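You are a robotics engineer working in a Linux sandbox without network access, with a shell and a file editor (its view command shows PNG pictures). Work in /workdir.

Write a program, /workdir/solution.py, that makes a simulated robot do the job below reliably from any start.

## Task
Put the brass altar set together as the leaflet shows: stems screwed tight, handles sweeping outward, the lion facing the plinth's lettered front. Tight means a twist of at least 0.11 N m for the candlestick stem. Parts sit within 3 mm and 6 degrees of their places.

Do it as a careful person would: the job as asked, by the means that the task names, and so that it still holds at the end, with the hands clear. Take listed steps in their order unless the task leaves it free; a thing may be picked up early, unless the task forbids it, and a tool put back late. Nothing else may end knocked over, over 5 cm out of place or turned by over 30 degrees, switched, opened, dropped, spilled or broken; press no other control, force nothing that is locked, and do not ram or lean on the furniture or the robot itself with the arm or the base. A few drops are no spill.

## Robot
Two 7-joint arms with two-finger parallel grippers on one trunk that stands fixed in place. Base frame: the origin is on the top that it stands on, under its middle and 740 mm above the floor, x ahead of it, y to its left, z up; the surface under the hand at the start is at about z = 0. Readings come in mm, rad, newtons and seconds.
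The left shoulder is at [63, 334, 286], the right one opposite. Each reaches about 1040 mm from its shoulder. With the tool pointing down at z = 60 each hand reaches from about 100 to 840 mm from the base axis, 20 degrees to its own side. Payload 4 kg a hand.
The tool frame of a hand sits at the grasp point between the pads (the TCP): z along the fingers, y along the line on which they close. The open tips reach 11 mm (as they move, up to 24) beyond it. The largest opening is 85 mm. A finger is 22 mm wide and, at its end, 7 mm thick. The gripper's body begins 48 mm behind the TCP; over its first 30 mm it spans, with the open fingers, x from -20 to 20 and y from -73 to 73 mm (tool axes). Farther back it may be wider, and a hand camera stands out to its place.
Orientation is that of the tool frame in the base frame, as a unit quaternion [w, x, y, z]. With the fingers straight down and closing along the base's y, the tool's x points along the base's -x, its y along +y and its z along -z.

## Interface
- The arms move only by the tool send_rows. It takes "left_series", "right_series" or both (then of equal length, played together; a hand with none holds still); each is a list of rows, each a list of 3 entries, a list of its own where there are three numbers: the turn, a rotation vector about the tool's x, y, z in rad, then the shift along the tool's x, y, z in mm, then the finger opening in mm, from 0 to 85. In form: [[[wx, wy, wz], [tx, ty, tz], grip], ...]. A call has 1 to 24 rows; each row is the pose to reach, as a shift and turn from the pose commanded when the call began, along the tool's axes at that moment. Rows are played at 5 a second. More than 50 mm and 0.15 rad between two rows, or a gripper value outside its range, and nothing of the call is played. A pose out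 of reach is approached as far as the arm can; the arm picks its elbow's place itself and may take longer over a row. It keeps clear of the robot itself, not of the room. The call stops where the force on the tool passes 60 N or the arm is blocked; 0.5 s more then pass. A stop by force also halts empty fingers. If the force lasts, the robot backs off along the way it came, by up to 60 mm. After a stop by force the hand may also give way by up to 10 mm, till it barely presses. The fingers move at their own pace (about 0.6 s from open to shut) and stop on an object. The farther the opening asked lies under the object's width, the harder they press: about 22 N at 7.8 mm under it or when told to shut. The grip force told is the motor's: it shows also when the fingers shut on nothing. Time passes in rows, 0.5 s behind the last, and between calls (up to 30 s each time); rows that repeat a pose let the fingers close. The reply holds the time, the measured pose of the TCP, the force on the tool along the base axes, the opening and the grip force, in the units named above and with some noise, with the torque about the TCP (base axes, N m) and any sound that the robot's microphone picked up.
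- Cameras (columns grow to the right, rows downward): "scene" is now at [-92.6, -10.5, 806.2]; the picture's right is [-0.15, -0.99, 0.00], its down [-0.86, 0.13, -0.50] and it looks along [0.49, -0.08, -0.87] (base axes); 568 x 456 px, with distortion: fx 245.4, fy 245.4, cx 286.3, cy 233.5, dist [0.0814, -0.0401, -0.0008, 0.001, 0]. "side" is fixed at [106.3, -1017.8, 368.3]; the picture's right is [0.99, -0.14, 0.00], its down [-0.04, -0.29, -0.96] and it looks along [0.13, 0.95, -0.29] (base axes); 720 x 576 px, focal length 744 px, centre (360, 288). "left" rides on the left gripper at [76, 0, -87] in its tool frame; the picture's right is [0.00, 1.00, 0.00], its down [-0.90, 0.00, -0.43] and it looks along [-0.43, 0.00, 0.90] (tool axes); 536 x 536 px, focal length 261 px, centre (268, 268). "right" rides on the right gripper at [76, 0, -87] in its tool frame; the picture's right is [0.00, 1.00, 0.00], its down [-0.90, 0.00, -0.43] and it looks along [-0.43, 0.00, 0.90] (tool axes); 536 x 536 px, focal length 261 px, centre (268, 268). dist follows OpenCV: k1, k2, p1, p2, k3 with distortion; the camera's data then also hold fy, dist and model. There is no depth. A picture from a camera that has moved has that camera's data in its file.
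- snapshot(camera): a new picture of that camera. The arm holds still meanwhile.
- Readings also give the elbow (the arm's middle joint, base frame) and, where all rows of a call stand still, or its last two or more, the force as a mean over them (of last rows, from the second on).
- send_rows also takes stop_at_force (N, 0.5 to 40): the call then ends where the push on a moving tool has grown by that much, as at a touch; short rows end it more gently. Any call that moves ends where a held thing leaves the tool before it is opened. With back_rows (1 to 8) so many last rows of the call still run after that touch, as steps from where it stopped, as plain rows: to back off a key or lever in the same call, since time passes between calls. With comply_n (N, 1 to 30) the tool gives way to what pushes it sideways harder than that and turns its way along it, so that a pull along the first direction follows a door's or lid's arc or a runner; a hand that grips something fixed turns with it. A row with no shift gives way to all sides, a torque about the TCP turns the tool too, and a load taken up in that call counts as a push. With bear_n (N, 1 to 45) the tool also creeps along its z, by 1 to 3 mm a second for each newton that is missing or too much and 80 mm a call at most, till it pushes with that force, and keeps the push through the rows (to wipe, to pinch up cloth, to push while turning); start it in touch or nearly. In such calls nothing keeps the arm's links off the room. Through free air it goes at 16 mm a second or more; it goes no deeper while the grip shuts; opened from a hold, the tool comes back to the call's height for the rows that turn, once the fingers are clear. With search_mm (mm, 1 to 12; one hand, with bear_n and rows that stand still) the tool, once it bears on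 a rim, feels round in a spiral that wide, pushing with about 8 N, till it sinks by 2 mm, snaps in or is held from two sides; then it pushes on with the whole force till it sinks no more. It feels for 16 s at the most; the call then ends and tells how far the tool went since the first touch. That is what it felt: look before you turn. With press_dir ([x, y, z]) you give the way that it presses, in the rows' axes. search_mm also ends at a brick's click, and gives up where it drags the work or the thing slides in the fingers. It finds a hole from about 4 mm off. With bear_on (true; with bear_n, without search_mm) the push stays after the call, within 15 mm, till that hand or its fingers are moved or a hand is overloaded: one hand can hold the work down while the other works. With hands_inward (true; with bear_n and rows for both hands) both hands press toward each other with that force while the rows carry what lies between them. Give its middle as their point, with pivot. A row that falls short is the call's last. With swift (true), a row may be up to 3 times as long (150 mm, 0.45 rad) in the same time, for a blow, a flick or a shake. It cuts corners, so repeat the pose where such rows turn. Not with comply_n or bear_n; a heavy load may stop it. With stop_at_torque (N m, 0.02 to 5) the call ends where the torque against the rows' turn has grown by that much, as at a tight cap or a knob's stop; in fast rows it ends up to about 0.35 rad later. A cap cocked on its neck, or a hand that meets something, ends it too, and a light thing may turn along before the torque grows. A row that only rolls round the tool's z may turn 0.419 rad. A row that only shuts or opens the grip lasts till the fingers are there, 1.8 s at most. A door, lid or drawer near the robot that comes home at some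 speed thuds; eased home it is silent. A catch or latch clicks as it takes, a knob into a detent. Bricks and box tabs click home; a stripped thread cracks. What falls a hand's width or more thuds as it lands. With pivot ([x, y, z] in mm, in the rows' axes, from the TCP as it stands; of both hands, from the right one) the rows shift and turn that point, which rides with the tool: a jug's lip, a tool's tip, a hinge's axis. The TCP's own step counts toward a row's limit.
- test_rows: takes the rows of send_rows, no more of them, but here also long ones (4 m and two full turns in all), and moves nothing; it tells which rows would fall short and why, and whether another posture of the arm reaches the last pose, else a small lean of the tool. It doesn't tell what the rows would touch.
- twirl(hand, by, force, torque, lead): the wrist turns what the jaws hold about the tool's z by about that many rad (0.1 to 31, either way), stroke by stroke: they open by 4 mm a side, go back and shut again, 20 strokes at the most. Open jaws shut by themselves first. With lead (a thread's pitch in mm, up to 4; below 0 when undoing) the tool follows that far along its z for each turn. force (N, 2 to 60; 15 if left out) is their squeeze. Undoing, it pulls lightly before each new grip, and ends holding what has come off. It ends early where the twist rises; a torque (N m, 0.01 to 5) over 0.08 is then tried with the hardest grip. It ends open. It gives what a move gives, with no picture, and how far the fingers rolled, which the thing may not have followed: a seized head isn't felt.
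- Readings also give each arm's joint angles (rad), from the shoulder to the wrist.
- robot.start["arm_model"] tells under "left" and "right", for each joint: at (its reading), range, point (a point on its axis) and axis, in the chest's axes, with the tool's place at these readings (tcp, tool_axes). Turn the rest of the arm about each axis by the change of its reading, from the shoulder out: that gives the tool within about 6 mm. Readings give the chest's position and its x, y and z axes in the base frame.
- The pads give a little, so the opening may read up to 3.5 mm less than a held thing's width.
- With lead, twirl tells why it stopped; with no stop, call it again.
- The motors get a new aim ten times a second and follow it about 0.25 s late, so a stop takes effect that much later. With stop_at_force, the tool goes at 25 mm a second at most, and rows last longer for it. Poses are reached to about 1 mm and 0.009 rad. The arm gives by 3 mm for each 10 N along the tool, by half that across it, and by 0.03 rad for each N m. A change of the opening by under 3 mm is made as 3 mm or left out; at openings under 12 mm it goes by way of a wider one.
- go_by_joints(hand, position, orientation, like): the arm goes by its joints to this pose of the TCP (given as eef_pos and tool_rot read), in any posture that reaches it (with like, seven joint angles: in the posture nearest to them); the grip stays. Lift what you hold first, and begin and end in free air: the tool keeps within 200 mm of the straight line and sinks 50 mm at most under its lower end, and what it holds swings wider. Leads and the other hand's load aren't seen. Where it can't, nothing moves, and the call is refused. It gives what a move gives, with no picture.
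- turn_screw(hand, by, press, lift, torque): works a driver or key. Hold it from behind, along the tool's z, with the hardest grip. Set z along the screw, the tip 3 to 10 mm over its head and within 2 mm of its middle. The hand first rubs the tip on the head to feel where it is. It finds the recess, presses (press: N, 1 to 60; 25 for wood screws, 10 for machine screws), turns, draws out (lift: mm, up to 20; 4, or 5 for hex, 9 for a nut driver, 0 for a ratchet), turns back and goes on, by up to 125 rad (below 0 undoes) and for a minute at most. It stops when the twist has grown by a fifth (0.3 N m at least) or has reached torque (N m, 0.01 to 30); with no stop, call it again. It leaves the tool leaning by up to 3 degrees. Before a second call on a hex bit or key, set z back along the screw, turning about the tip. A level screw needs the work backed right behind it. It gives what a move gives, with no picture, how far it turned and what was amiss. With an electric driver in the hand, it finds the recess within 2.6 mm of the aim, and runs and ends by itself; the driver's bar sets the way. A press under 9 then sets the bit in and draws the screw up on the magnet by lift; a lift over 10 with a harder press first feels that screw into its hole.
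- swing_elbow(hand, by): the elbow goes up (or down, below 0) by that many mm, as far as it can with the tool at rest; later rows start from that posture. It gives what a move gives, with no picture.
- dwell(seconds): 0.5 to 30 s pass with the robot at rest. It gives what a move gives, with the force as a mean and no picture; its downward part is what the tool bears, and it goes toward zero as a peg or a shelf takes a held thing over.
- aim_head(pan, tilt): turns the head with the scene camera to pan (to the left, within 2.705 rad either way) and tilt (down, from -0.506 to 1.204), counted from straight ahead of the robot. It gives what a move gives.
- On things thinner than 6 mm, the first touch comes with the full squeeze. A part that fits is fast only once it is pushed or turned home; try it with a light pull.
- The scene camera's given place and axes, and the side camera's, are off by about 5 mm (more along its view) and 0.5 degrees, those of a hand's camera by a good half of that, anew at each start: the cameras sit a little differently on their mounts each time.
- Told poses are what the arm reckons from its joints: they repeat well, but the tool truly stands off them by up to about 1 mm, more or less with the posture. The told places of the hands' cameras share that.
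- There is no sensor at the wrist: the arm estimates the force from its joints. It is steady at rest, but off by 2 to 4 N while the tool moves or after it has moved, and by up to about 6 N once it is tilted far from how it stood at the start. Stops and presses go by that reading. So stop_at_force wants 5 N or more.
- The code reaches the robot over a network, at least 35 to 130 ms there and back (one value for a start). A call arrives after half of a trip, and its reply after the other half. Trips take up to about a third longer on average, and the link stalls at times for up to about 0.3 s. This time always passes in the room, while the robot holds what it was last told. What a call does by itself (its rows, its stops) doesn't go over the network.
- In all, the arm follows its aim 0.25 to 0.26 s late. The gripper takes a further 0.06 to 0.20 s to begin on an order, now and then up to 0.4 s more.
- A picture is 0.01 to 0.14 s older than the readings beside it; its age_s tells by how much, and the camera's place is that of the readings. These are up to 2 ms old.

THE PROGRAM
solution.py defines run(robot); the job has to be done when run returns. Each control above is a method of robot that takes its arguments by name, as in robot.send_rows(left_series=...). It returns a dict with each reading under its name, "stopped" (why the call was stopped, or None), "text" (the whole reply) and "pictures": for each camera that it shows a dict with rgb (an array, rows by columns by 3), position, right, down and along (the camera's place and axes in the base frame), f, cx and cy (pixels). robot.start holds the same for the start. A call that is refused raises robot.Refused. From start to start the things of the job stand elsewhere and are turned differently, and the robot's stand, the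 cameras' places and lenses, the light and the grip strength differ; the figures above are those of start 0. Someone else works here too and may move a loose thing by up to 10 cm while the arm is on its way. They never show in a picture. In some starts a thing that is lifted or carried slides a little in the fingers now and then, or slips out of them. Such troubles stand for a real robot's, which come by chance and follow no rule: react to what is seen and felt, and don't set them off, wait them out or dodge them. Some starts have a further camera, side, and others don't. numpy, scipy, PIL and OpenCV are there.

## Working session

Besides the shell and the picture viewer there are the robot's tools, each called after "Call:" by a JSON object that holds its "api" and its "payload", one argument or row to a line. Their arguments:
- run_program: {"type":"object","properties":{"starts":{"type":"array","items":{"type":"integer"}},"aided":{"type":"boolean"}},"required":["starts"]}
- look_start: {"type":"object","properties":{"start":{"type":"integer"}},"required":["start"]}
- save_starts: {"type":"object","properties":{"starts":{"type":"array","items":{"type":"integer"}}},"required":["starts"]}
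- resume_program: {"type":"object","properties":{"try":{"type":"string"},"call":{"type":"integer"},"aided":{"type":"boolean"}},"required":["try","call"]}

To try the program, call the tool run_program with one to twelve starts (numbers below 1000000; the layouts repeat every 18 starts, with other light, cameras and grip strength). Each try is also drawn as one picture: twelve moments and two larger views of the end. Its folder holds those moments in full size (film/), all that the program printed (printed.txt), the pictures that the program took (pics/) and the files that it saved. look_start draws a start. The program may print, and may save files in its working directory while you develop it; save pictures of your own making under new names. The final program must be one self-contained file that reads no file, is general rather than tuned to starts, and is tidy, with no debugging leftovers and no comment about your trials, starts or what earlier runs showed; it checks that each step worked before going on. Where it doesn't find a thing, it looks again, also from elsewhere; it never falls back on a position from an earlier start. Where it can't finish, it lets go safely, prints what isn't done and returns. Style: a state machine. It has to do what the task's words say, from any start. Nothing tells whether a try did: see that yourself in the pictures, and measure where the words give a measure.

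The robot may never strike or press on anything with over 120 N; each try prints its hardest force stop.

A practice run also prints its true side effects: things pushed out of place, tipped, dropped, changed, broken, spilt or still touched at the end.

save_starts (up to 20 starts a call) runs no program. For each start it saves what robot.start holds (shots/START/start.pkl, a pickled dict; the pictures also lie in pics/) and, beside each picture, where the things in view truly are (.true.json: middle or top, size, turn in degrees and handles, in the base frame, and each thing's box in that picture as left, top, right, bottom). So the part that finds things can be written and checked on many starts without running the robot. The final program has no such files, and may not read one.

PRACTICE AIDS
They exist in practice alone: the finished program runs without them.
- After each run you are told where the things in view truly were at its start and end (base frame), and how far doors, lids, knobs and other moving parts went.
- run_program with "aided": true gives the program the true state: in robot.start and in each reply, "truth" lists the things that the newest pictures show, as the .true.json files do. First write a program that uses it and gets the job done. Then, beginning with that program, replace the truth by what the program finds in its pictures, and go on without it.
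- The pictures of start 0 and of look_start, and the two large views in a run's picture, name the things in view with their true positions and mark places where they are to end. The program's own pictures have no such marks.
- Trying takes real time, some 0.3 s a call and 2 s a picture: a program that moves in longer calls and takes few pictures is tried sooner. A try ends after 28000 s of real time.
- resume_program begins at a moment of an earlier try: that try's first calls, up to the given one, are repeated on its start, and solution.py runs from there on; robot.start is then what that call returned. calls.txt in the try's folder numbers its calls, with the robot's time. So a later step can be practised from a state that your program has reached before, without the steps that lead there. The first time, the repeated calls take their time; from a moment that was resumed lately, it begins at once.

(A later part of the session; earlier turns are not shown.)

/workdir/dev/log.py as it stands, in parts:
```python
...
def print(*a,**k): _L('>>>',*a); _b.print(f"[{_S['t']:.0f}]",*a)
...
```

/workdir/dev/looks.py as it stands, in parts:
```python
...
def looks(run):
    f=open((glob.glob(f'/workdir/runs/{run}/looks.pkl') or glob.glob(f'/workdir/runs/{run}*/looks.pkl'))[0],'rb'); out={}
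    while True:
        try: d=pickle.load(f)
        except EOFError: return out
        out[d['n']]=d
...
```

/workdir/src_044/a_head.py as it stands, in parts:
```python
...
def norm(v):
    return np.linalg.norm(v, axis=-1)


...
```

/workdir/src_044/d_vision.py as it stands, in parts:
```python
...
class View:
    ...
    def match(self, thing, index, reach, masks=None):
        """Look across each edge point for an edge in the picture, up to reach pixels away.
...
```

```bash
cd /workdir && grep -n -B14 -A8 "#37 " runs/044_start86/log.txt | cut -c1-220 | head -50; python3 - <<'EOF'
from dev.looks import *
L=looks('044_start86')
for n in range(29,44):
    print(n,L[n]['state'],L[n]['arm'],L[n]['tool'][:3,3].round(),L[n]['tool'][:3,2].round(2),[(t['centre'],t['yaw'],t['tilt']) for t in L[n]['truth'] if t['name'] in('urn handle',)])
EOF
python3 -m dev.looks 044_start86 35 36 37 38 -p 130 -b 400 -r
```

```text
29 check right [359. -98. 176.] [-0. -0. -1.] [([219.0, -519.0, 45.0], -71.0, 0), ([360.0, -94.0, 117.0], 90.0, 0)]
30 check right [360. -98. 216.] [-0. -0. -1.] [([219.0, -519.0, 45.0], -71.0, 0), ([360.0, -94.0, 117.0], 90.0, 0)]
31 approach right [ 227. -541.  162.] [-0.09  0.25 -0.96] [([219.0, -519.0, 45.0], -71.0, 0), ([360.0, -94.0, 117.0], 90.0, 0)]
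32 approach right [ 221. -529.  108.] [-0.09  0.25 -0.96] [([219.0, -519.0, 45.0], -71.0, 0), ([360.0, -94.0, 117.0], 90.0, 0)]
33 approach right [ 219. -519.   75.] [-0.09  0.25 -0.96] [([219.0, -519.0, 45.0], -71.0, 0), ([360.0, -94.0, 117.0], 90.0, 0)]
34 grasp right [ 219. -520.  100.] [-0.09  0.25 -0.97] [([218.0, -519.0, 70.0], -71.0, 0), ([360.0, -94.0, 117.0], 90.0, 0)]
35 align right [ 359. -207.  190.] [-0.    0.27 -0.96] [([359.0, -205.0, 160.0], -90.0, 0), ([360.0, -94.0, 117.0], 90.0, 0)]
36 align right [ 360. -207.  170.] [-0.    0.26 -0.97] [([360.0, -206.0, 140.0], -90.0, 0), ([360.0, -94.0, 117.0], 90.0, 0)]
37 check right [ 360. -217.  188.] [-0.    0.25 -0.97] [([360.0, -205.0, 117.0], -90.0, 0), ([359.0, -111.0, 125.0], 93.0, 33)]
38 check right [ 361. -217.  227.] [-0.    0.25 -0.97] [([360.0, -205.0, 117.0], -90.0, 0), ([359.0, -111.0, 125.0], 93.0, 33)]
39 approach left [ 216. -399.  139.] [-0.11 -0.23 -0.97] [([360.0, -205.0, 117.0], -90.0, 0), ([359.0, -111.0, 125.0], 93.0, 33)]
40 approach left [ 211. -410.   86.] [-0.11 -0.23 -0.97] [([360.0, -205.0, 117.0], -90.0, 0), ([359.0, -111.0, 125.0], 93.0, 33)]
41 approach left [ 208. -418.   52.] [-0.11 -0.23 -0.97] [([360.0, -205.0, 117.0], -90.0, 0), ([359.0, -111.0, 125.0], 93.0, 33)]
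42 grasp left [ 207. -418.   78.] [-0.11 -0.23 -0.97] [([360.0, -205.0, 117.0], -90.0, 0), ([359.0, -111.0, 125.0], 93.0, 33)]
43 align left [ 359. -150.  201.] [ 0.25 -0.   -0.97] [([360.0, -205.0, 117.0], -90.0, 0), ([578.0, -128.0, 9.0], -111.0, 90)]
```

View /workdir/v/a.png

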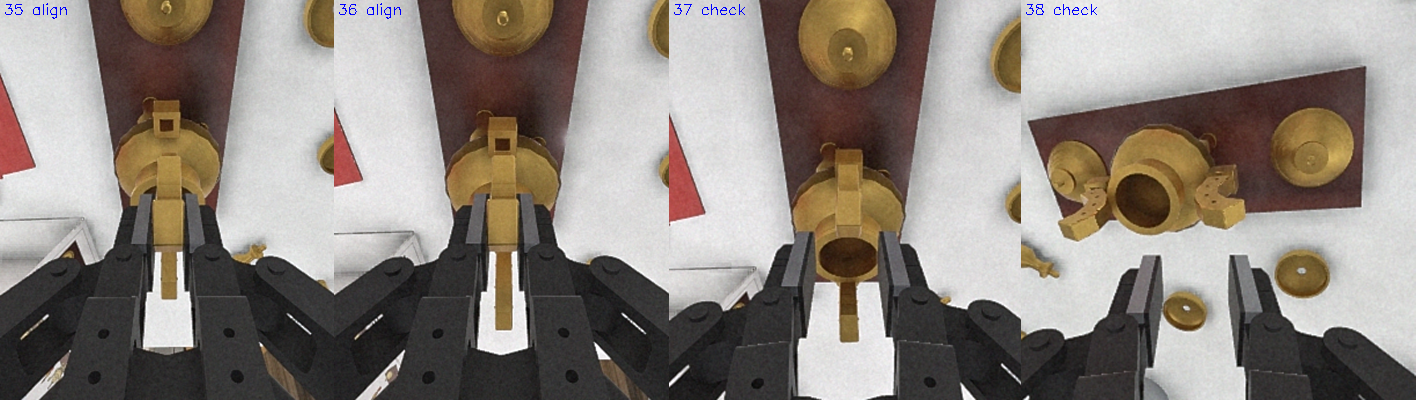

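```bash
cd /workdir && grep -n -A30 "#35 load" runs/044_start86/log.txt | cut -c1-220; sed -n 158,172p runs/044_start86/calls.txt
```

```text
56:   #35 load 0.70 w 12.1 moved [-0.09  0.22  0.2 ] [ 0.3 -0.  -0. ] | true[ 0.2  0.8 -1.2] yaw -90.0 (-90) tilt 0 (1)
57-   #35 locate urn 0.86 moved [ 0.41 -0.4  -0.18] [-0.1 -0.   0.3] | true[ 0.   0.2 -0.9] yaw -90.0 (-90) tilt 0 (0)
58-   #36 load 0.68 w 12.1 moved [-0.    0.02  0.02] [0. 0. 0.] | true[ 0.3  0.7 -0.7] yaw -90.0 (-90) tilt 0 (0)
59-   #36 locate urn 0.86 moved [-0.05 -0.16  0.21] [-0. -0.  0.] | true[ 0.1  0.4 -1.1] yaw -90.0 (-90) tilt 0 (0)
60-== insert t=292 call=158 cpu=53
61-   off home [0.23 0.25 1.7 ] [0.3 0.1 0.2] F [ 0.8 -0.4  0.3] -> release
62-== release t=297 call=160 cpu=53
63-== check t=300 call=162 cpu=53
64-   #38 locate urn 0.67 moved [-0.47  0.46  0.17] [-0.2  0.  -0.4] | true[ 0.5  0.8 -1.2] yaw -90.0 (-90) tilt 0 (0)
65-   #38 seated handle True home share 0.83 contrast 0.93
66-   holds handle True [ 0.15 -0.03 -0.04] [0.  0.1 0. ]  | true[ 0.4  0.4 -1.3] yaw -90.0 (-90) tilt 0 (0)
67-== choose t=305 call=167 cpu=53
68-== approach t=305 call=167 cpu=57 lid left lean 0.26 cost 0.0 pt 52 at [ 205. -421.   32.] tilt 0 -> urn
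69-   #39 locate lid 0.92 moved [ 0.02  0.01 -0.26] [-0. -0. -0.] | true[-1.3 -0.5  0.2] yaw 153.0 (153) tilt 0 (0)
70-   #40 locate lid 0.87 moved [-0.01  0.06  0.25] [-0. -0.  0.] | true[-1.3 -0.6 -0. ] yaw 153.0 (153) tilt 0 (0)
71-   #41 locate lid 0.80 moved [-0.04  0.05  0.29] [-0.  0. -0.] | true[-1.2 -0.6 -0.3] yaw 153.0 (153) tilt 0 (0)
72-== grasp t=338 call=182 cpu=58
73-   #42 load 0.79 w 16.8 moved [-0.13 -0.19  0.13] [-0.5  0.2 -0.1] | true[-0.7 -0.7 -0.9] yaw 153.0 (153) tilt 0 (1)
74-== carry t=342 call=185 cpu=58
75-    heard thud
76-== align t=353 call=190 cpu=59
77-   #43 load 0.66 w 16.8 moved [0.43 0.16 1.01] [ 0.2 -1.  -1.3] | true[ 0.4 -0.4 -1.8] yaw -90.0 (-91) tilt 1 (1)
78-   #43 locate urn 0.57 moved [ 0.37  0.04 -0.47] [ 0.2 -0.   0. ] | true[ 0.2  0.9 -0.8] yaw -90.0 (-90) tilt 0 (0)
79-   #44 load 0.58 w 16.8 moved [-0.   -0.08  0.  ] [-0.   0.1  0.9] | true[ 0.1  0.  -2.1] yaw -89.0 (-89) tilt 2 (0)
80-   #44 locate urn 0.55 moved [-0.21  0.06  0.28] [ 0.   0.1 -0.1] | true[ 0.3  0.9 -1.1] yaw -90.0 (-90) tilt 0 (0)
81-== insert t=357 call=194 cpu=62
82-   off home [-0.23  0.15  0.81] [-0.   0.   0.2] F [ 0.7 -1.4 -1.2] -> release
83-== release t=362 call=196 cpu=62
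84-== check t=365 call=198 cpu=62
85-   #46 locate urn 0.61 moved [ 0.35  0.3  -0.14] [ 0.  -0.1  0.1] | true[ 0.1  0.6 -0.9] yaw -90.0 (-90) tilt 0 (0)
86-   #46 seated lid True home share 0.76 contrast 0.70
158 292.6 s snapshot
159 294.4 s send_rows
160 296.8 s send_rows
161 298.5 s send_rows
162 300.3 s send_rows
163 300.4 s snapshot
164 300.5 s test_rows
165 302.8 s send_rows
166 304.8 s send_rows
167 304.9 s snapshot
168 308.9 s test_rows
169 311.1 s send_rows
170 315.6 s go_by_joints
171 323.4 s go_by_joints
172 325.5 s send_rows
```

```bash
cd /workdir && cat /tmp/p1.txt /tmp/p2.txt /tmp/p3.txt | tr ';' '\n' | grep -n "^[0-9]* [0-9]*s\|HIGH" | cut -c1-110; python3 - <<'EOF'
import glob,re
import numpy as np
r={}
for f in glob.glob('/workdir/runs/0[34]*_start*/log.txt'):
    for l in open(f):
        m=re.match(r'\s+holds (\w+) True \[(.*?)\] \[(.*?)\]',l)
        if m: r.setdefault(m[1],[]).append(np.r_[np.array(m[2].split(),float),np.array(m[3].split(),float)])
for k,v in r.items():
    v=np.array(v); a=np.linalg.norm(v[:,3:5] if k in('stem','pan','socket') else v[:,3:],axis=1); print(k,len(v),np.sort(a)[-8:].round(1),np.sort(np.linalg.norm(v[:,:3],axis=1))[-5:].round(1))
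EOF
```

```text
2:0 84s urn r l0.0 c0.1/0.1 h50/64(1.0s)
6: ste r l0.0 c0.7/0.9 h52/93(0.6s) d0.3
7: ste>T0 l l0.8 c1.2/1.2 h39/68(2.9s) d0.3 31s
8: ste r l0.0 c0.1/1.0 HIGH203/212 6s
11: soc l l0.0 c0.1/0.6 h118/174(1.7s) d0.3 22s
12: soc r l0.0 c0.1/0.5 h61/174(2.9s) d0.3 6s
13:1 88s urn r l0.0 c0.1/0.2 h76/85(0.6s)
17: ste r l0.0 c0.1/1.0 h49/93(0.7s) 10s
18: ste>T0 l l0.5 c0.8/3.2 h31/33(0.4s) d0.3 36s
19: ste l l0.0 c0.1/0.9 h59/93(0.4s)
22: soc r l0.0 c0.2/0.6 h82/174(2.1s) d0.3 24s
23: soc r l0.0 c0.4/0.7 h108/174(0.5s) d0.3
24:2 76s urn r l0.0 c0.1/0.2 h73/84(0.9s)
28: ste r l0.0 c0.1/1.0 h49/93(0.7s) 28s
29: ste r l0.0 c0.3/1.1 h60/93(0.3s)
32: soc l l0.3 c0.2/0.4 h74/174(1.3s) d0.8 27s
33: soc l l0.3 c0.2/0.5 h74/174(2.7s) d0.8 7s
34:3 102s urn r l0.0 c0.1/0.1 h75/85(0.6s)
38: ste r l0.0 c0.1/0.9 h51/93(0.5s) 5s
39: ste>T91 l l0.5 c0.5/0.5 h29/34(0.7s) d0.3 20s
40: ste>T0 r l0.8 c1.4/1.2 h34/55(0.2s) d0.3 29s
41: ste l l0.0 c0.1/1.0 h45/93(0.9s)
44: soc l l0.0 c0.1/0.6 h93/174(2.3s) d0.3 24s
45: soc r l0.3 c0.4/0.4 h61/174(4.8s) d0.8 8s
46:4 82s urn l l0.0 c0.2/0.2 h47/54(0.6s)
50: ste r l0.0 c0.1/0.9 h62/93(0.5s) 7s
51: ste>T0 r l0.5 c0.8/2.1 h31/33(0.3s) d0.3 29s
52: ste r l0.0 c0.2/1.0 h53/93(0.3s)
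55: soc l l0.0 c0.2/0.6 h112/174(0.9s) d0.3 22s
56: soc r l0.0 c0.2/0.5 h58/174(2.6s) d0.3 5s
57:5 91s urn r l0.0 c0.1/0.1 h44/59(0.6s)
61: ste r l0.0 c0.1/0.9 h50/93(0.6s) 6s
62: ste>T0 r l0.5 c0.7/2.0 h31/33(0.4s) d0.3 32s
63: ste l l0.0 c0.1/1.0 h47/93(0.6s)
66: soc l l0.0 c0.1/0.6 h144/174(1.7s) d0.3 32s
67: soc r l0.3 c1.0/0.4 h57/174(2.7s) d0.8 7s
69:9 141s urn r l0.0 c0.1/0.2 h39/55(1.6s)
73: ste>T0 l l0.5 c2.1/1.9 h31/33(0.4s) d0.3 60s
74: ste l l0.0 c0.1/1.0 h62/93(0.4s) 10s
75: ste>T0 l l0.5 c0.8/2.7 h30/33(0.5s) d0.3 32s
76: ste r l0.0 c0.1/1.0 h57/93(0.4s)
79: soc r l0.0 c0.2/0.5 h52/174(2.8s) d0.3 19s
80: soc r l0.3 c0.4/0.5 h76/174(0.7s) d0.8
81:10 133s urn r l0.0 c0.2/0.1 h48/61(1.2s)
85: ste>T0 l l0.6 c0.9/2.0 h31/41(2.4s) d1.2 57s
86: ste r l0.0 c0.1/0.9 h54/93(0.7s) 6s
87: ste>T0 l l0.5 c1.4/2.0 HIGH52/70 d0.3 27s
88: ste r l0.0 c0.1/1.0 h41/93(2.1s) 5s
91: soc r l0.0 c0.1/0.6 h138/174(1.7s) d0.3 22s
92: soc r l0.3 c0.4/0.4 h57/174(3.0s) d0.8 5s
93:11 150s urn l l0.0 c0.2/0.1 h50/61(0.5s)
97: ste>T0 l l0.5 c0.6/2.2 h31/47(2.5s) d0.3 49s
98: ste l l0.0 c0.2/0.9 h42/93(2.1s) 12s
99: ste>T0 l l0.6 c0.9/2.7 HIGH55/67 d1.2 43s
100: ste r l0.0 c0.1/1.0 h42/93(1.2s) 5s
103: soc l l0.0 c0.1/0.5 h110/174(0.8s) d0.3 25s
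104: soc r l0.3 c0.9/0.5 h57/174(2.6s) d0.8 8s
105:12 96s urn r l0.0 c0.1/0.1 h61/85(0.8s)
109: ste r l0.0 c0.1/0.9 h48/93(0.7s) 7s
110: ste>T0 l l0.5 c1.1/1.9 h30/32(1.5s) d0.3 42s
111: ste r l0.0 c0.2/1.0 h61/93(0.3s) 6s
114: soc r l0.0 c0.1/0.6 h140/174(1.1s) d0.3 24s
115: soc r l0.3 c0.2/0.4 h62/174(2.8s) d0.8 6s
117:6 192s urn r l0.0 c0.1/0.1 h46/54(0.4s)
121: ste>T0 l l0.5 c0.6/2.0 h33/43(2.6s) d0.3 62s
122: ste r l0.0 c0.1/0.9 h52/93(1.7s) 11s
123: ste>T0 r l0.6 c0.8/2.7 HIGH141/283 d1.2 45s
124: ste r l0.0 c0.1/1.0 h41/93(2.0s) 5s
127: soc l l0.0 c0.1/0.6 h119/174(4.1s) d0.3 33s
128: soc l l0.3 c0.2/0.5 h73/174(10.9s) d0.8 21s
129:7 352s urn r l0.0 c0.1/0.2 h71/85(4.3s) 5s
133: ste>T0 l l0.5 c0.6/2.1 h45/67(2.2s) d0.3 204s
134: ste r l0.0 c0.1/0.9 h62/93(0.3s) 6s
135: ste>T0 r l0.5 c1.2/3.2 h30/32(1.6s) d0.3 55s
136: ste r l0.0 c0.1/1.0 h42/93(2.5s) 7s
139: soc r l0.0 c0.1/0.5 h59/174(3.7s) d0.3 26s
140: soc l l0.0 c0.1/0.6 h140/174(2.1s) d0.3 5s
141:8 383s urn l l0.0 c0.2/0.2 h46/54(0.5s)
145: ste>T0 l l0.6 c0.8/3.3 HIGH57/67 d1.2 71s
146: ste l l0.0 c0.1/1.0 h62/93(0.5s) 14s
147: ste>T91 r l0.0 c0.7/0.2 h29/31(1.9s) 36s
148: ste>T0 l l0.8 c1.9/1.2 HIGH244/273 d0.3 94s
149: ste r l0.0 c0.1/0.9 h52/93(2.8s) 17s
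152: soc r l0.0 c0.3/0.5 h50/174(13.3s) d0.3 97s
153: soc l l0.3 c0.2/0.5 h80/174(4.5s) d0.8 17s
154:13 220s urn l l0.0 c0.2/0.1 h70/85(3.5s)
158: ste r l0.0 c0.1/1.0 h46/93(2.3s) 24s
159: ste>T91 r l0.3 c1.0/0.3 h28/29(0.2s) d0.3 61s
160: ste>T0 l l0.8 c1.1/1.2 h33/53(4.8s) d0.3 66s
161: ste l l0.0 c0.2/0.9 h37/93(4.9s) 11s
164: soc r l0.0 c0.1/0.6 h115/174(1.9s) d0.3 23s
165: soc l l0.0 c0.4/0.1 h104/174(0.7s) d0.8
166:14 166s urn r l0.0 c0.1/0.1 h50/62(0.5s)
170: ste>T0 l l0.5 c1.7/1.9 h31/33(0.4s) d0.3 61s
171: ste r l0.0 c0.1/0.9 h44/93(1.7s) 11s
172: ste>T0 r l0.8 c2.3/1.0 h30/32(2.9s) d0.3 40s
173: ste r l0.0 c0.1/1.0 h45/93(2.8s) 7s
176: soc l l0.0 c0.1/0.6 h125/174(1.1s) d0.3 26s
177: soc r l0.3 c0.3/0.4 h85/174(4.6s) d0.8 9s
178:15 126s urn l l0.0 c0.1/0.1 h52/59(1.6s)
182: ste l l0.0 c0.1/0.9 h62/93(0.6s) 51s
183: ste l l0.0 c0.2/1.0 h62/93(0.7s) 12s
186: soc r l0.0 c0.2/0.6 h90/174(1.9s) d0.3 33s
187: soc l l0.3 c0.2/0.4 h105/174(3.2s) d0.8 6s
188:16 148s urn r l0.3 c0.2/0.3 h53/82(1.3s)
192: ste r l0.0 c0.5/1.0 h53/93(2.0s) 9s
193: ste>T0 l l0.8 c1.1/1.4 h34/46(2.3s) d0.3 36s
194: ste l l0.0 c0.2/0.9 h45/93(1.9s) 5s
195: pan l l0.0 c0.2/0.1 HIGH177/178 8s
197: soc l l0.3 c0.2/0.4 h99/174(2.4s) d0.8 51s
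198: soc r l0.5 c0.6/1.1 h81/174(9.2s) d0.8 24s
199:17 93s urn l l0.0 c0.2/0.1 h77/85(1.4s)
203: ste r l0.0 c0.1/1.0 h50/93(0.7s) 19s
204: ste>T0 l l0.5 c0.6/3.3 h31/33(0.6s) d0.3 29s
205: ste l l0.0 c0.1/0.9 h62/93(0.4s)
208: soc l l0.3 c0.2/0.4 h76/174(0.8s) d0.8 17s
209: soc r l0.3 c0.6/0.5 h66/174(4.1s) d0.8 7s
urn 50 [0.3 0.3 0.4 0.4 0.4 0.4 0.4 0.5] [0.5 0.5 0.6 0.6 0.6]
handle 103 [1.2 1.3 1.3 1.6 2.  2.2 2.6 2.6] [1.4 1.4 1.5 1.9 2.1]
lid 48 [0.8 0.8 0.8 1.  2.1 3.7 3.9 4.3] [0.6 0.7 0.7 0.7 0.8]
stem 93 [0.1 0.1 0.1 0.1 0.1 0.2 0.5 1. ] [0.6 0.7 1.  1.2 1.4]
pan 92 [0.1 0.1 0.1 0.1 0.1 0.2 0.3 0.3] [1.  1.1 1.1 1.2 1.8]
socket 92 [0.1 0.1 0.1 0.1 0.1 0.1 1.6 1.9] [0.8 0.8 0.8 1.3 1.4]
```

```bash
cd /workdir && cat src/d_vision.py | sed -n 1,600p
```

```text
# ---------------------------------------------------------------- pictures and edge fitting

class Thing:
    """A shape at a pose. If it has a base (what it sits in or on, or is held by), it moves with that."""

    def __init__(self, kind, T, base=None, shape=None):
        self.kind, self.shape = kind, shape or SHAPES[kind]
        self.put(T, base)

    def put(self, T, base=None):
        self.base, self.T = base, T

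    @property
    def T(self):
        return self.local if self.base is None else self.base.T @ self.local

    @T.setter
    def T(self, T):
        self.local = T if self.base is None else inverse(self.base.T) @ T

    @property
    def bases(self):
        return [] if self.base is None else [self.base, *self.base.bases]

    @property
    def middle(self):
        return place(self.T, self.shape.middle)

    @property
    def bottom(self):
        return place(self.T, self.shape.points)[:, 2].min()

    @property
    def level(self):
        """Whether it stands on the table, upright or on its head."""
        return abs(self.T[2, 2]) > 0.997 and abs(self.bottom) < 4


def besides(things, thing):
    return [other for other in things if other is not thing]


def brass_parts(things):
    """Those of the things that are of brass; of the plinth, its feet."""
    return [Thing("feet", thing.T) if thing.kind == "plinth" else thing
            for thing in things if thing.kind not in ("leaflet", "stand")]


def camera_pose(picture):
    axes = np.array([picture["right"], picture["down"], picture["along"]], float).T
    return pose(picture["position"], Rotation.from_matrix(axes).as_matrix())


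class View:
    """One picture, with the pose of its camera (x right, y down, z along the view)."""

    def __init__(self, picture, mount=None, screens=()):
        rgb = np.ascontiguousarray(picture["rgb"][..., :3])
        self.f, self.centre = picture["f"], np.array([picture["cx"], picture["cy"]]) - 0.5
        if picture.get("dist") is not None:
            K = np.array([[self.f, 0, self.centre[0]], [0, picture.get("fy", self.f), self.centre[1]], [0, 0, 1]])
            rgb = cv2.undistort(rgb, K, np.array(picture["dist"], float), None, K * [1, self.f / K[1, 1], 1] ** np.eye(3))
        self.told = camera_pose(picture)
        self.mount = np.eye(4) if mount is None else mount
        self.screens = list(screens)
        self.size = np.array(rgb.shape[1::-1])
        self.colour = rgb.astype(np.float32) / self.white(rgb)
        red, green, blue = cv2.split(cv2.GaussianBlur(self.colour, (0, 0), 0.7))
        self.yellow = (green - blue) / (red + green + blue + 0.06)
        self.redness = (red - green) / (red + green + blue + 0.06)
        self.screened = self.silhouette(self.screens)
        self.yellowish = (self.yellow > 0.075) & (self.redness < 0.09 + 0.9 * self.yellow) & ~self.screened

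    @staticmethod
    def white(rgb):
        """The colour of the table's top: the usual one among the bright and nearly grey pixels."""
        pixels = rgb[::4, ::4].reshape(-1, 3).astype(np.float32)
        grey = pixels[np.ptp(pixels, axis=1) < 0.22 * pixels.max(1) + 1]
        if len(grey) < 50:
            return np.float32([170, 170, 170])
        level = grey.sum(1)
        return np.maximum(np.median(grey[level >= 0.75 * np.percentile(level, 97)], axis=0), 40)

    @property
    def T(self):
        return self.told @ self.mount

    def project(self, points):
        """Pixels and depths of points."""
        local = place(inverse(self.T), points)
        return self.f * local[..., :2] / np.maximum(local[..., 2:], 1.0) + self.centre, local[..., 2]

    def inside(self, pixels, border=0):
        return ((pixels >= border) & (pixels <= self.size - 1 - border)).all(-1)

    def ground(self, pixels, height):
        """Where the rays through pixels meet a level plane."""
        local = (np.asarray(pixels, float) - self.centre) / self.f
        rays = np.concatenate([local, np.ones_like(local[..., :1])], -1) @ self.T[:3, :3].T
        return self.T[:3, 3] + rays * (height - self.T[2, 3]) / np.minimum(rays[..., 2:], -1e-3)

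    def silhouette(self, things, corner=(0, 0), size=None):
        """Mask of things in the picture, or in a window of it."""
        mask = np.zeros(tuple(self.size if size is None else size)[::-1], np.uint8)
        for thing in things:
            slabs = thing.shape.slabs
            pixels, depth = self.project(place(thing.T, np.vstack(slabs)))
            pixels = np.clip((pixels - corner) * 8, -8e4, 8e4).round().astype(np.int32)
            start = 0
            for slab in slabs:
                span = slice(start, start + len(slab))
                start += len(slab)
                if depth[span].max() > 10:
                    cv2.fillConvexPoly(mask, cv2.convexHull(pixels[span]), 1, cv2.LINE_8, 3)
        return mask.astype(bool)

    def brass(self, things):
        """Mask of what is yellow enough for brass; over the wooden stand, if it is among the things, more is asked."""
        wood = grown(self.silhouette(thing for thing in things if thing.kind == "stand"), 3)
        return self.yellowish & (~wood | (self.yellow > 0.12))

    def hidden(self, points, things):
        """Which points lie behind any of the things."""
        eye = self.T[:3, 3]
        rays = points - eye
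        lengths = norm(rays)
        hidden = np.zeros(len(points), bool)
        for thing in things:
            to_middle = thing.middle - eye
            near = np.flatnonzero(~hidden & (norm(np.cross(rays, to_middle)) < thing.shape.radius * lengths))
            if not len(near):
                continue
            back = inverse(thing.T)
            corners = thing.shape.corners - place(back, eye)
            offsets = (thing.shape.normals * corners[:, 0]).sum(1)
            corners, normals, offsets = corners[offsets < 0], thing.shape.normals[offsets < 0], offsets[offsets < 0]
            ways = (unit(rays[near]) @ thing.T[:3, :3]).astype(np.float32)
            within = np.ones((len(near), len(corners)), bool)
            for i in range(3):
                within &= ways @ np.cross(corners[:, i], corners[:, i - 1]).T.astype(np.float32) >= 0
            ray, face = np.nonzero(within)
            reach = offsets[face] / np.minimum((ways[ray] * normals[face]).sum(1), -1e-9)
            hidden[near[ray[reach < lengths[near[ray]] - 1.0]]] = True
        return hidden

    def edges(self, thing, others=(), gap=2.5):
        """Indices of a thing's edge points that show in this picture, about gap pixels apart."""
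        shape = thing.shape
        eye = place(inverse(thing.T), self.T[:3, 3])
        front = ((eye - shape.corners[:, 0]) * shape.normals).sum(1) > 0
        facing = front[shape.edge_sides].sum(1)
        index = np.flatnonzero((facing == 1) | ((facing == 2) & shape.edge_sharp))
        points = place(thing.T, shape.edge_points[index])
        pixels, depth = self.project(points)
        across = norm(np.cross(unit(shape.edge_points[index] - eye), shape.edge_ways[index]))
        keep = np.flatnonzero(self.inside(pixels, 4) & (depth > 25) & (across > 0.25))
        keep = keep[np.unique(np.round(pixels[keep] / gap) @ [1, 4096], return_index=True)[1]]
        return index[keep[~self.hidden(points[keep], [thing, *others, *self.screens])]]

    def match(self, thing, index, reach, masks=None):
        """Look across each edge point for an edge in the picture, up to reach pixels away.

        With masks (of the thing, and of other brass), only the outline counts, and only where yellow ends.
        Gives the points, how far off the edges lie (pixels), how that changes as a point moves, a weight,
        and the edges' normals in the picture.
        """
        points = place(thing.T, thing.shape.edge_points[index])
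        pixels, depth = self.project(points)
        ways = unit(self.project(points + 0.1 * thing.shape.edge_ways[index] @ thing.T[:3, :3].T)[0] - pixels)
        normals = ways[:, ::-1] * [1, -1]
        steps = np.arange(-reach - 1.5, reach + 1.6, 0.5)

        def across(image, offsets):
            grids = [(pixels + side * ways)[:, None] + offsets[:, None] * normals[:, None] for side in (-1, 0, 1)]
            return sum(cv2.remap(image, grid.astype(np.float32), None, cv2.INTER_CUBIC,
                                 borderMode=cv2.BORDER_REPLICATE) for grid in grids) / 3

        if masks is None:
            profile = across(self.colour, steps)
            slope, faint = norm(profile[:, 2:] - profile[:, :-2]), 0.05
        else:
            own, other = (across(mask, np.array([-2.0, 2.0])) > 0.5 for mask in masks)
            outward = (own[:, 0].astype(int) - own[:, 1]) * ~(other & ~own).any(1)
            profile = across(self.yellow, steps) * outward[:, None]
            slope, faint = np.maximum(profile[:, :-2] - profile[:, 2:], 0), 0.015
        slope = (slope[:, :-2] + 2 * slope[:, 1:-1] + slope[:, 2:]) / 4
        before, here, after, steps = slope[:, :-2], slope[:, 1:-1], slope[:, 2:], steps[3:-3]
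        merit = ((here >= before) & (here > after)) * here / (here + 1.6 * faint) * np.exp(-(steps / reach) ** 2)
        rows, best = np.arange(len(index)), merit.argmax(1)
        before, here, after = before[rows, best], here[rows, best], after[rows, best]
        misses = steps[best] + 0.25 * (before - after) / np.minimum(before - 2 * here + after, -1e-6)
        weights = np.where(merit[rows, best] > 0, here ** 2 / (here ** 2 + faint ** 2), 0)
        towards = (normals * (pixels - self.centre)).sum(1, keepdims=True)
        slopes = np.hstack([normals * self.f, -towards]) / depth[:, None] @ self.T[:3, :3].T
        return points, np.where(weights > 0, misses, reach), slopes, weights, normals

    def contrast(self, thing, others=()):
        """How much more brass a thing's silhouette is than the band around it, and how much of it is in view."""
        centre, depth = self.project(thing.middle)
        reach = 1.5 * thing.shape.radius * self.f / max(depth, 30) + 6
        corner, end = np.clip([centre - reach, centre + reach], 0, self.size).astype(int)
        if (end - corner).min() < 4:
            return 0.0, 0.0
        window = np.s_[corner[1]:end[1], corner[0]:end[0]]
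        mask = self.silhouette([thing], corner, end - corner)
        seen = ~self.screened[window] & ~grown(self.silhouette(brass_parts(others), corner, end - corner), 1)
        inner, band = ~grown(~mask, 1) & seen, grown(mask, 4) & ~grown(mask, 1) & seen
        if min(inner.sum(), band.sum()) < 12:
            return 0.0, 0.0
        brass = self.brass(others)[window]
        return brass[inner].mean() - brass[band].mean(), np.sqrt(inner.sum()) * seen[mask].mean()


def grown(mask, pixels):
    disc = cv2.getStructuringElement(cv2.MORPH_ELLIPSE, (2 * pixels + 1,) * 2)
    return cv2.dilate(mask.astype(np.uint8), disc).astype(bool)


# How far a thing is expected to turn about three axes and to shift along them, and the reaches of a fit's rounds.
FIXED = (1e-4,) * 6
ON_TABLE = (1e-4, 1e-4, 0.5, 20, 20, 0.4)
TUMBLED = (0.06, 0.06, 0.5, 20, 20, 2)
LEANING = (0.25, 0.25, 0.5, 20, 20, 12)
IN_PLACE = (0.004, 0.004, 0.006, 0.3, 0.3, 0.2)
NUDGED = (1e-4, 1e-4, 0.01, 1.5, 1.5, 0.4)
TURNED = (0.004, 0.004, 0.1, 0.3, 0.3, 0.2)
ASKEW = (0.06, 0.06, 0.06, 2, 2, 2)
COCKED = (0.15, 0.15, 0.1, 4, 4, 3)
ANYWAY = (0.4, 0.4, 0.4, 6, 6, 6)
IN_FINGERS = (0.01, 0.015, 0.02, 0.25, 0.3, 0.35)
SHAKEN = (0.025, 0.05, 0.025, 0.6, 0.35, 1.5)
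COARSE, MEDIUM, FINE = (12, 8, 5, 3, 2, 1.5, 1.5), (5, 3, 2, 1.5, 1.5), (3, 2, 1.5, 1.5)


def fit(thing, views, freedom=ON_TABLE, reaches=FINE, others=(), axes=np.eye(3), mount=None):
    """Move a thing until its edges lie on the pictures' edges; gives the share of its edges that then match.

    The others hide parts of it, and those that ride on it count with it. With mount, the correction to the pose
    of the views' camera is adjusted too, in place. Edges of all directions weigh alike in the share.
    """
    stiffness = np.diag(np.array([*freedom, 0.008, 0.008, 0.008, 4, 4, 4][:6 if mount is None else 12]) ** -2.0)
    if thing.kind in ROUND:
        stiffness[:3, :3] += 1e4 * np.outer(thing.T[:3, 2] @ axes, thing.T[:3, 2] @ axes)
    moved = np.zeros(len(stiffness))
    everything = [thing, *besides(others, thing)]
    group = [other for other in everything if other is thing or thing in other.bases]
    for count, reach in enumerate(reaches):
        if count == 0 or reaches[count - 1] >= 3:
            shown = [(view, member, view.edges(member, besides(everything, member))) for view in views for member in group]
            shown = [entry for entry in shown if len(entry[2]) >= 8]
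            if not shown:
                return 0.0
        centre, matches = thing.middle, []
        for view, member, index in shown:
            masks = None
            if reach > 3 and member.kind != "plinth":
                masks = [view.silhouette(things).astype(np.float32)
                         for things in ([member], brass_parts(besides(everything, member)))]
            points, miss, slopes, weight, normal = view.match(member, index, reach, masks)
            row = [np.cross(points - centre, slopes) @ axes, slopes @ axes]
            if mount is not None:
                camera = view.T
                row += [-np.cross(points - camera[:3, 3], slopes) @ camera[:3, :3], -slopes @ camera[:3, :3]]
            matches.append((np.hstack(row), miss, weight, normal))
        rows, misses, weights, normals = map(np.concatenate, zip(*matches))
        step = np.zeros(len(moved))
        for scale in (0.7, 0.4, 0.25):
            trust = weights / (1 + ((misses - rows @ step) / (scale * reach)) ** 2) ** 2 / max(1, reach / 2) ** 2
            weighted = rows.T * trust
            step = np.linalg.solve(weighted @ rows + stiffness, weighted @ misses - stiffness @ moved)
        moved += step
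        thing.T = pose(centre + axes @ step[3:6], axes @ step[:3]) @ pose(-centre) @ thing.T
        if mount is not None:
            mount[:] = mount @ pose(step[9:], step[6:9])
    hits = (np.abs(misses - rows @ step) < 0.8) * np.minimum(1, 2 * weights)
    return np.sqrt(max(0.0, np.linalg.det(normals.T * hits @ normals)) / np.linalg.det(normals.T @ normals + np.eye(2)))


def nearest_views(thing, views, count=5):
    views = [view for view in views if view.inside(view.project(thing.middle)[0], 6)]
    return sorted(views, key=lambda view: norm(view.T[:3, 3] - thing.middle))[:count]


def contrast(thing, views, others):
    """How much more brass than its surroundings a thing is in the pictures; high if they can't tell."""
    contrasts = [view.contrast(thing, besides(others, thing)) for view in nearest_views(thing, views)]
    values, weights = np.transpose([*contrasts, (0.7, 2.0)])
    return max(0.0, np.average(values, weights=weights))


def evidence(thing, views, others=(), freedom=None):
    """Fit a guess and tell how well the pictures bear it out, from 0 to 1. Unusual poses count a little less."""
< truncated lines 294-320 >
...= "stem" else (0,))
            for kind in ("urn", "lid", "stem", "pan", "socket", "rack", "stand")}
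FALLEN = {
    "urn": rests("urn", (90, 70, 114), (90, 270, 50, 130, 230, 310)) + rests("urn", (140,), (40, 140, 220, 320))
    + rests("urn", (180,)),
    "handle": rests("handle", (90,), (90, 270)) + rests("handle", (72,)) + rests("handle", (100,), (180,)),
    "lid": rests("lid", (108,), range(0, 360, 45)),
    "stem": rests("stem", (91,)),
    "pan": rests("pan", (180,)),
    "socket": rests("socket", (86, 180)),
}
FLOORS = {"plinth": PLINTH_TOP, "stand": STAND_TOP}
ANYHOW = {kind: LAID_OUT.get(kind, [])[:1] + poses for kind, poses in FALLEN.items()}


def yaw_choices(kind, T, count):
    return [0.0] if kind in ROUND and abs(T[2, 2]) > 0.99 else np.arange(count) * 2 * np.pi / count


def floors(spot, known):
    """The heights that something near a spot may rest at."""
    return [0, *(FLOORS[thing.kind] for thing in known if thing.kind in FLOORS
                 and (np.abs(place(inverse(thing.T), spot)[:2]) < thing.shape.high[:2] + 20).all())]


def guesses(view, poses, known):
    """Things whose silhouettes are like the brass patches that the known things don't account for.

    poses gives, for each kind that is sought, the ways in which it may rest.
    """
    explained = grown(view.silhouette(brass_parts(known)), 2)
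    mask = cv2.morphologyEx(view.brass(known).astype(np.uint8), cv2.MORPH_CLOSE, np.ones((3, 3), np.uint8)) & ~explained
    _, labels, boxes, centres = cv2.connectedComponentsWithStats(mask.astype(np.uint8))
    blind = view.screened | explained
    found = []
    for label, (area, centre) in enumerate(zip(boxes[1:, 4], centres[1:]), 1):
        spot = view.ground(centre, 20)
        scale = view.f / max(view.project(spot)[1], 1)
        if not (150 < area / scale ** 2 < 16000 and area > 25 and on_table(spot) and norm(spot - view.T[:3, 3]) < 650):
            continue
        corner = np.maximum(centre - 110 * scale, 0).astype(int)
        end = np.minimum(centre + 110 * scale, view.size).astype(int)
        window = np.s_[corner[1]:end[1], corner[0]:end[0]]
        patch, seen = labels[window] == label, ~blind[window]

        def likeness(kind, T):
            height = place(T, SHAPES[kind].middle)[2]
            thing = Thing(kind, pose(view.ground(centre, height) * [1, 1, 0]) @ T)
            drawn = view.silhouette([thing], corner, end - corner)
            moments = cv2.moments((drawn & seen).astype(np.uint8))
            if not moments["m00"]:
                return 0.0, thing
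            middle = np.array([moments["m10"], moments["m01"]]) / moments["m00"] + corner
            thing.T = pose(view.ground(centre, height) - view.ground(middle, height)) @ thing.T
            drawn = np.roll(drawn, np.round(centre - middle).astype(int), (1, 0)) & seen
            return np.count_nonzero(drawn & patch) / np.count_nonzero(drawn | patch), thing

        ranked = []
        for kind, floor in itertools.product(poses, floors(spot, known)):
            for rest in poses[kind] if 0.25 < area / scale ** 2 / SHAPES[kind].radius ** 2 < 4.5 else ():
                tries = sorted(((*likeness(kind, pose((0, 0, floor), (0, 0, yaw)) @ rest), yaw)
                                for yaw in yaw_choices(kind, rest, 24)), key=lambda entry: -entry[0])
                ranked += tries[:1] + [entry for entry in tries if abs(wrap(entry[2] - tries[0][2])) > 1.5][:1]
        ranked.sort(key=lambda entry: -entry[0])
        found += [thing for value, thing, _ in ranked[:4] if value > max(0.5, ranked[0][0] - 0.15)]
    return found


def alike(a, b, reach):
    """Whether two things are the same kind in nearly the same pose."""
    between = inverse(a.T) @ b.T
    angle = lean_of(between) if a.kind in ROUND else norm(turn_of(between))
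    return a.kind == b.kind and norm(a.middle - b.middle) < reach and angle < 0.2


def overlap(a, b):
    """Whether either thing's middle lies within the other's box."""
    return any((np.abs(place(inverse(q.T), p.middle) - q.shape.middle) < (q.shape.high - q.shape.low) / 2 + 3).all()
               or norm((p.middle - q.middle)[:2]) < 15 for p, q in ((a, b), (b, a)))


def lookalikes(thing):
    """The poses of a thing that are easily taken for its own, beginning with that."""
    centre = pose(thing.middle)
    turns = [spin(z=yaw) for yaw in yaw_choices(thing.kind, thing.T, 8 if thing.kind == "lid" and thing.T[2, 2] > 0.9 else 2)]
    if thing.kind in ("pan", "socket") and len(turns) == 1:
        turns.append(spin(y=np.pi))
    return [centre @ turn @ inverse(centre) @ thing.T for turn in turns]


def settle(thing, views, others, lead=0.0):
    """Give a thing the lookalike pose that the pictures bear out best, if by a lead; it may also lie aslant."""
    tries = [Thing(thing.kind, T) for T in lookalikes(thing)]
    scores = [evidence(guess, views, besides(others, thing)) for guess in tries]
    best = np.argmax(scores) if max(scores) > scores[0] + lead else 0
    thing.T = propped(scores[best], tries[best], views, besides(others, thing))[1].T


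def detect(views, wanted, known, poses, least=0.4):
    """The wanted kinds of things (each as often as it is listed) that the pictures show besides the known ones."""
    tried, rated = [], []
    for view in views if wanted else ():
        for thing in guesses(view, {kind: poses[kind] for kind in poses if kind in wanted}, known):
            if not any(alike(thing, other, 5) for other in tried):
                tried += [Thing(thing.kind, thing.T), thing]
                score = evidence(thing, views, known)
                rated.append(propped(score, thing, views, known) if poses is ANYHOW and score < 0.7 else (score, thing))
    found, wanted = [], list(wanted)
    for score, thing in sorted(rated, key=lambda entry: -entry[0]):
        if score > least and thing.kind in wanted and not any(overlap(thing, other) for other in found):
            found.append(thing)
            wanted.remove(thing.kind)
    for thing in found:
        settle(thing, views, [*known, *found])
    return found


def facing(T, views, marks, shade):
    """Of a pose and its half turn, the one whose marks show more of a shade (an image, given a view)."""
    def amount(T):
        values = [0.0]
        for view in views:
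            pixels = view.project(place(T, marks))[0]
            x, y = pixels[view.inside(pixels)].round().astype(int).T
            values += list(shade(view)[y, x][~view.screened[y, x]])
        return np.mean(values)

    return max(T, T @ spin(z=np.pi), key=amount)


def detect_plinth(views, before, riders):
    """The plinth's pose, from its dark red top. Its three brass rings tell its front, unless it is known from before."""
    tried, rated = [], []
    for view in views:
        red = (view.redness > 0.08) & (view.yellow < 0.05) & (view.colour[..., 0] < 0.9) & ~view.screened
        red = cv2.morphologyEx(red.astype(np.uint8), cv2.MORPH_OPEN, np.ones((2, 2), np.uint8))
        red = cv2.morphologyEx(red, cv2.MORPH_CLOSE, np.ones((9, 9), np.uint8))
        for outline in cv2.findContours(red, cv2.RETR_EXTERNAL, cv2.CHAIN_APPROX_SIMPLE)[0]:
            points = view.ground(outline[:, 0], 0.7 * PLINTH_TOP)[:, :2].astype(np.float32)
            centre, sides, degrees = cv2.minAreaRect(points)
            if not (on_table(centre) and 270 < max(sides) < 345 and 85 < min(sides) < 150):
                continue
            start = pose((*centre, 0), (0, 0, np.radians(degrees) + np.pi / 2 * (sides[1] > sides[0])))
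            if before and start[:3, 0] @ before.T[:3, 0] < 0:
                start = start @ spin(z=np.pi)
            plinth = Thing("plinth", start)
            if not any(alike(plinth, other, 8) for other in tried):
                parts = [Thing(part.kind, start @ inverse(before.T) @ part.T, plinth) for part in riders]
                rated.append((fit(plinth, views, reaches=COARSE, others=parts), plinth.T))
                tried += [Thing("plinth", start), plinth]
    share, T = max(rated, key=lambda entry: entry[0], default=(0, None))
    if share < 0.3:
        return None
    return T if before else facing(T, views, RING_MARKS, lambda view: view.yellow)


def empty_slots(T, things):
    """The poses of the slots in a stand at T that hold none of the things."""
    return [T @ slot for slot in RACK_SLOTS if all(distance(T @ slot, thing.T) > 10 for thing in things)]


def detect_handles(stand, views, others, flips):
    """More handles that stand in the stand's slots. The best one settles by which of the flips the stand is turned."""
    def rate(slot, freedom, reaches):
        handles = [Thing("handle", slot @ turn) for turn in QUARTERS]
        return max(((fit(handle, nearest_views(handle, views), freedom, reaches, others), handle) for handle in handles),
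                   key=lambda entry: entry[0])

    rated = []
    for flip in flips:
        for slot in empty_slots(stand.T @ spin(z=flip), others):
            share, handle = rate(slot, IN_PLACE, FINE)
            share, handle = (share, handle) if share > 0.55 else rate(lifted(slot, 3), COCKED, COARSE)
            if share > 0.55 and distance(handle.T, slot) < 7 and contrast(handle, views, others) > 0.5:
                rated.append((share, flip, handle))
    rated.sort(key=lambda entry: -entry[0])
    if rated:
        stand.T = stand.T @ spin(z=rated[0][1])
    return [Thing("handle", handle.T, stand if lean_of(handle.T) < 0.05 else None)
            for _, flip, handle in rated if flip == rated[0][1]]


def detect_seated(seat, views, others):
    """The part that the pictures show in a seat, at home, askew or (the lid) turned; None if they show none."""
    def attempt(T, freedom, reaches, handicap):
        guess = Thing(seat.kind, T)
        share = fit(guess, views, freedom, reaches, others)
        return share - handicap, share, guess

    lid = seat.kind == "lid"
    attempts = [attempt(seat.T, TURNED if lid else IN_PLACE, FINE + FINE, 0)]
    attempts += [attempt(lifted(seat.T, height * seat.depth), ASKEW, MEDIUM, 0.1) for height in (0, 0.5, 1)]
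    attempts += [attempt(seat.T @ turn, TURNED, FINE + FINE, 0.03) for turn in TURNS[1:] if lid]
    _, share, part = max(attempts, key=lambda entry: entry[0])
    return part if share > 0.42 and share * contrast(part, views, others) > 0.3 else None


def detect_astray(seat, views, others):
    """The part that the pictures show beside or across a seat that it has missed; None if they show none."""
    def ranked(guesses, reaches):
        return sorted(((fit(guess, views, ANYWAY, reaches, others), guess) for guess in guesses), key=lambda entry: -entry[0])

    middle = place(seat.T, SHAPES[seat.kind].middle)
    spots = [middle, *(middle + about_z(bearing) @ [13, 0, 0] for bearing in np.arange(12) * np.pi / 6)]
    tilts = [about_z(bearing) @ [tilt, 0, 0] for bearing in np.arange(8) * np.pi / 4 for tilt in (0.8, 1.6, 2.4)]
    poses = [pose(spot, tilt) @ pose(-middle) @ seat.T for spot in spots for tilt in ((0, 0, 0), (np.pi, 0, 0), *tilts)]
    likely = ranked((Thing(seat.kind, T) for T in poses), (3, 3))[:24]
    share, part = ranked((guess for _, guess in likely), (3, 3, 3, *FINE))[0]
    return part if share > 0.55 and contrast(part, views, others) > 0.5 else None


def held_flat(part):
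    """Whether the pads hold a handle by its faces. It is then square to them, but shows the camera only its edge."""
    return part.kind == "handle" and abs(part.local[1, 1]) > 0.9


def detect_load(part, contact, view, others):
    """Fit a held part to its hand's picture; the pads may have squared it, or it may have slid down or swung in them.

    The farther it is to have moved, the plainer that must show. Tells how well the picture bears it out.
    """
    def attempt(T, freedom, reaches):
        guess = Thing(part.kind, T)
        score = fit(guess, [view], np.multiply(freedom, (0.1, 1, 0.1, 1, 1, 1) if flat else 1), reaches, others, axes)
        score *= min(1.0, 0.3 + contrast(guess, [view], others))
        moved = norm(place(guess.T, corners) - place(start, corners)).max()
        return score - (T is not start) * min(0.22, 0.06 + 0.012 * moved), score, guess.T

    def best(attempts, count=1):
        return sorted(attempts, key=lambda entry: -entry[0])[:count]

    def turned(T, turn):
        return pivot @ pose(turn=turn) @ inverse(pivot) @ T

    flat, axes, corners = held_flat(part), part.base.T[:3, :3], [part.shape.low, part.shape.high]
    pivot, face = pose(place(part.T, contact), axes), part.local[:3, 1]
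    start = turned(part.T, flat * swing(face, np.round(face) * [0, 1, 0]))
    squared = [turned(start, (x, 0, z)) for x, z in itertools.product((-0.09, 0, 0.09), repeat=2) if not flat]
    slid = [lifted(start, -drop) for drop in range(2, 42, 2)]
    swung = [turned(start, (0, angle, 0)) for angle in np.arange(-1.2, 1.21, 0.06)]
    attempts = [attempt(start, IN_FINGERS, FINE)]
    for poses in (squared, slid, swung):
        if best(attempts)[0][1] < (0.62 if flat else 0.72):
            likely = best((attempt(T, IN_FINGERS, (3,)) for T in poses), 4)
            attempts += [attempt(T, SHAKEN, MEDIUM) for *_, T in likely]
    _, score, part.T = best(attempts)[0]
    return score


def detect_leaflets(view):
    """The leaflets that stand along the far side of the work, from their outlines in the head's picture."""
    grey = cv2.GaussianBlur(np.log(view.colour + 0.1), (0, 0), 0.9)
    slopes = np.stack([cv2.Sobel(grey, cv2.CV_32F, *order) / 8 for order in ((1, 0), (0, 1))], -1)
    bearings = np.arange(12) * np.pi / 12
    strength = norm(np.moveaxis(slopes @ [np.cos(bearings), np.sin(bearings)], 2, -1))
    strength = np.maximum(strength - np.roll(strength, 6, -1), 0)
    strength = strength / (strength + 0.02)
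    spots = np.stack(np.meshgrid(np.arange(440, 680, 5), np.arange(-900, 900, 5), [0]), -1).reshape(-1, 3)
    best, yaws = np.zeros(len(spots)), np.zeros(len(spots))
    for yaw in np.add.outer([-np.pi / 2, np.pi / 2], np.arange(-0.27, 0.28, 0.03)).ravel():
        corners = view.project(spots[:, None] + place(spin(z=yaw), LEAFLET_BOARD))[0].astype(np.float32)
        sides = np.roll(corners, -1, 1) - corners
        across = np.round(np.arctan2(sides[..., 0], -sides[..., 1]) * 12 / np.pi).astype(int) % 12
        pixels = np.round(corners + np.linspace(0.03, 0.97, 14)[:, None, None, None] * sides).astype(int)
        x, y = np.moveaxis(np.clip(pixels, 0, view.size - 1), -1, 0)
        score = np.sqrt((strength[y, x, across] * view.inside(pixels)).mean(0)).mean(1) ** 2
        best, yaws = np.maximum(score, best), np.where(score > best, yaw, yaws)
    leaflets = []
    for _ in range(3):
        i = best.argmax()
        if best[i] > 0.42:
            leaflets.append(Thing("leaflet", pose(spots[i], (0, 0, yaws[i]))))
        best[np.abs(spots[:, 1] - spots[i, 1]) < 400] = 0
    return leaflets


def on_table(point):
    return 0 < point[0] < 620 and abs(point[1]) < 800
```

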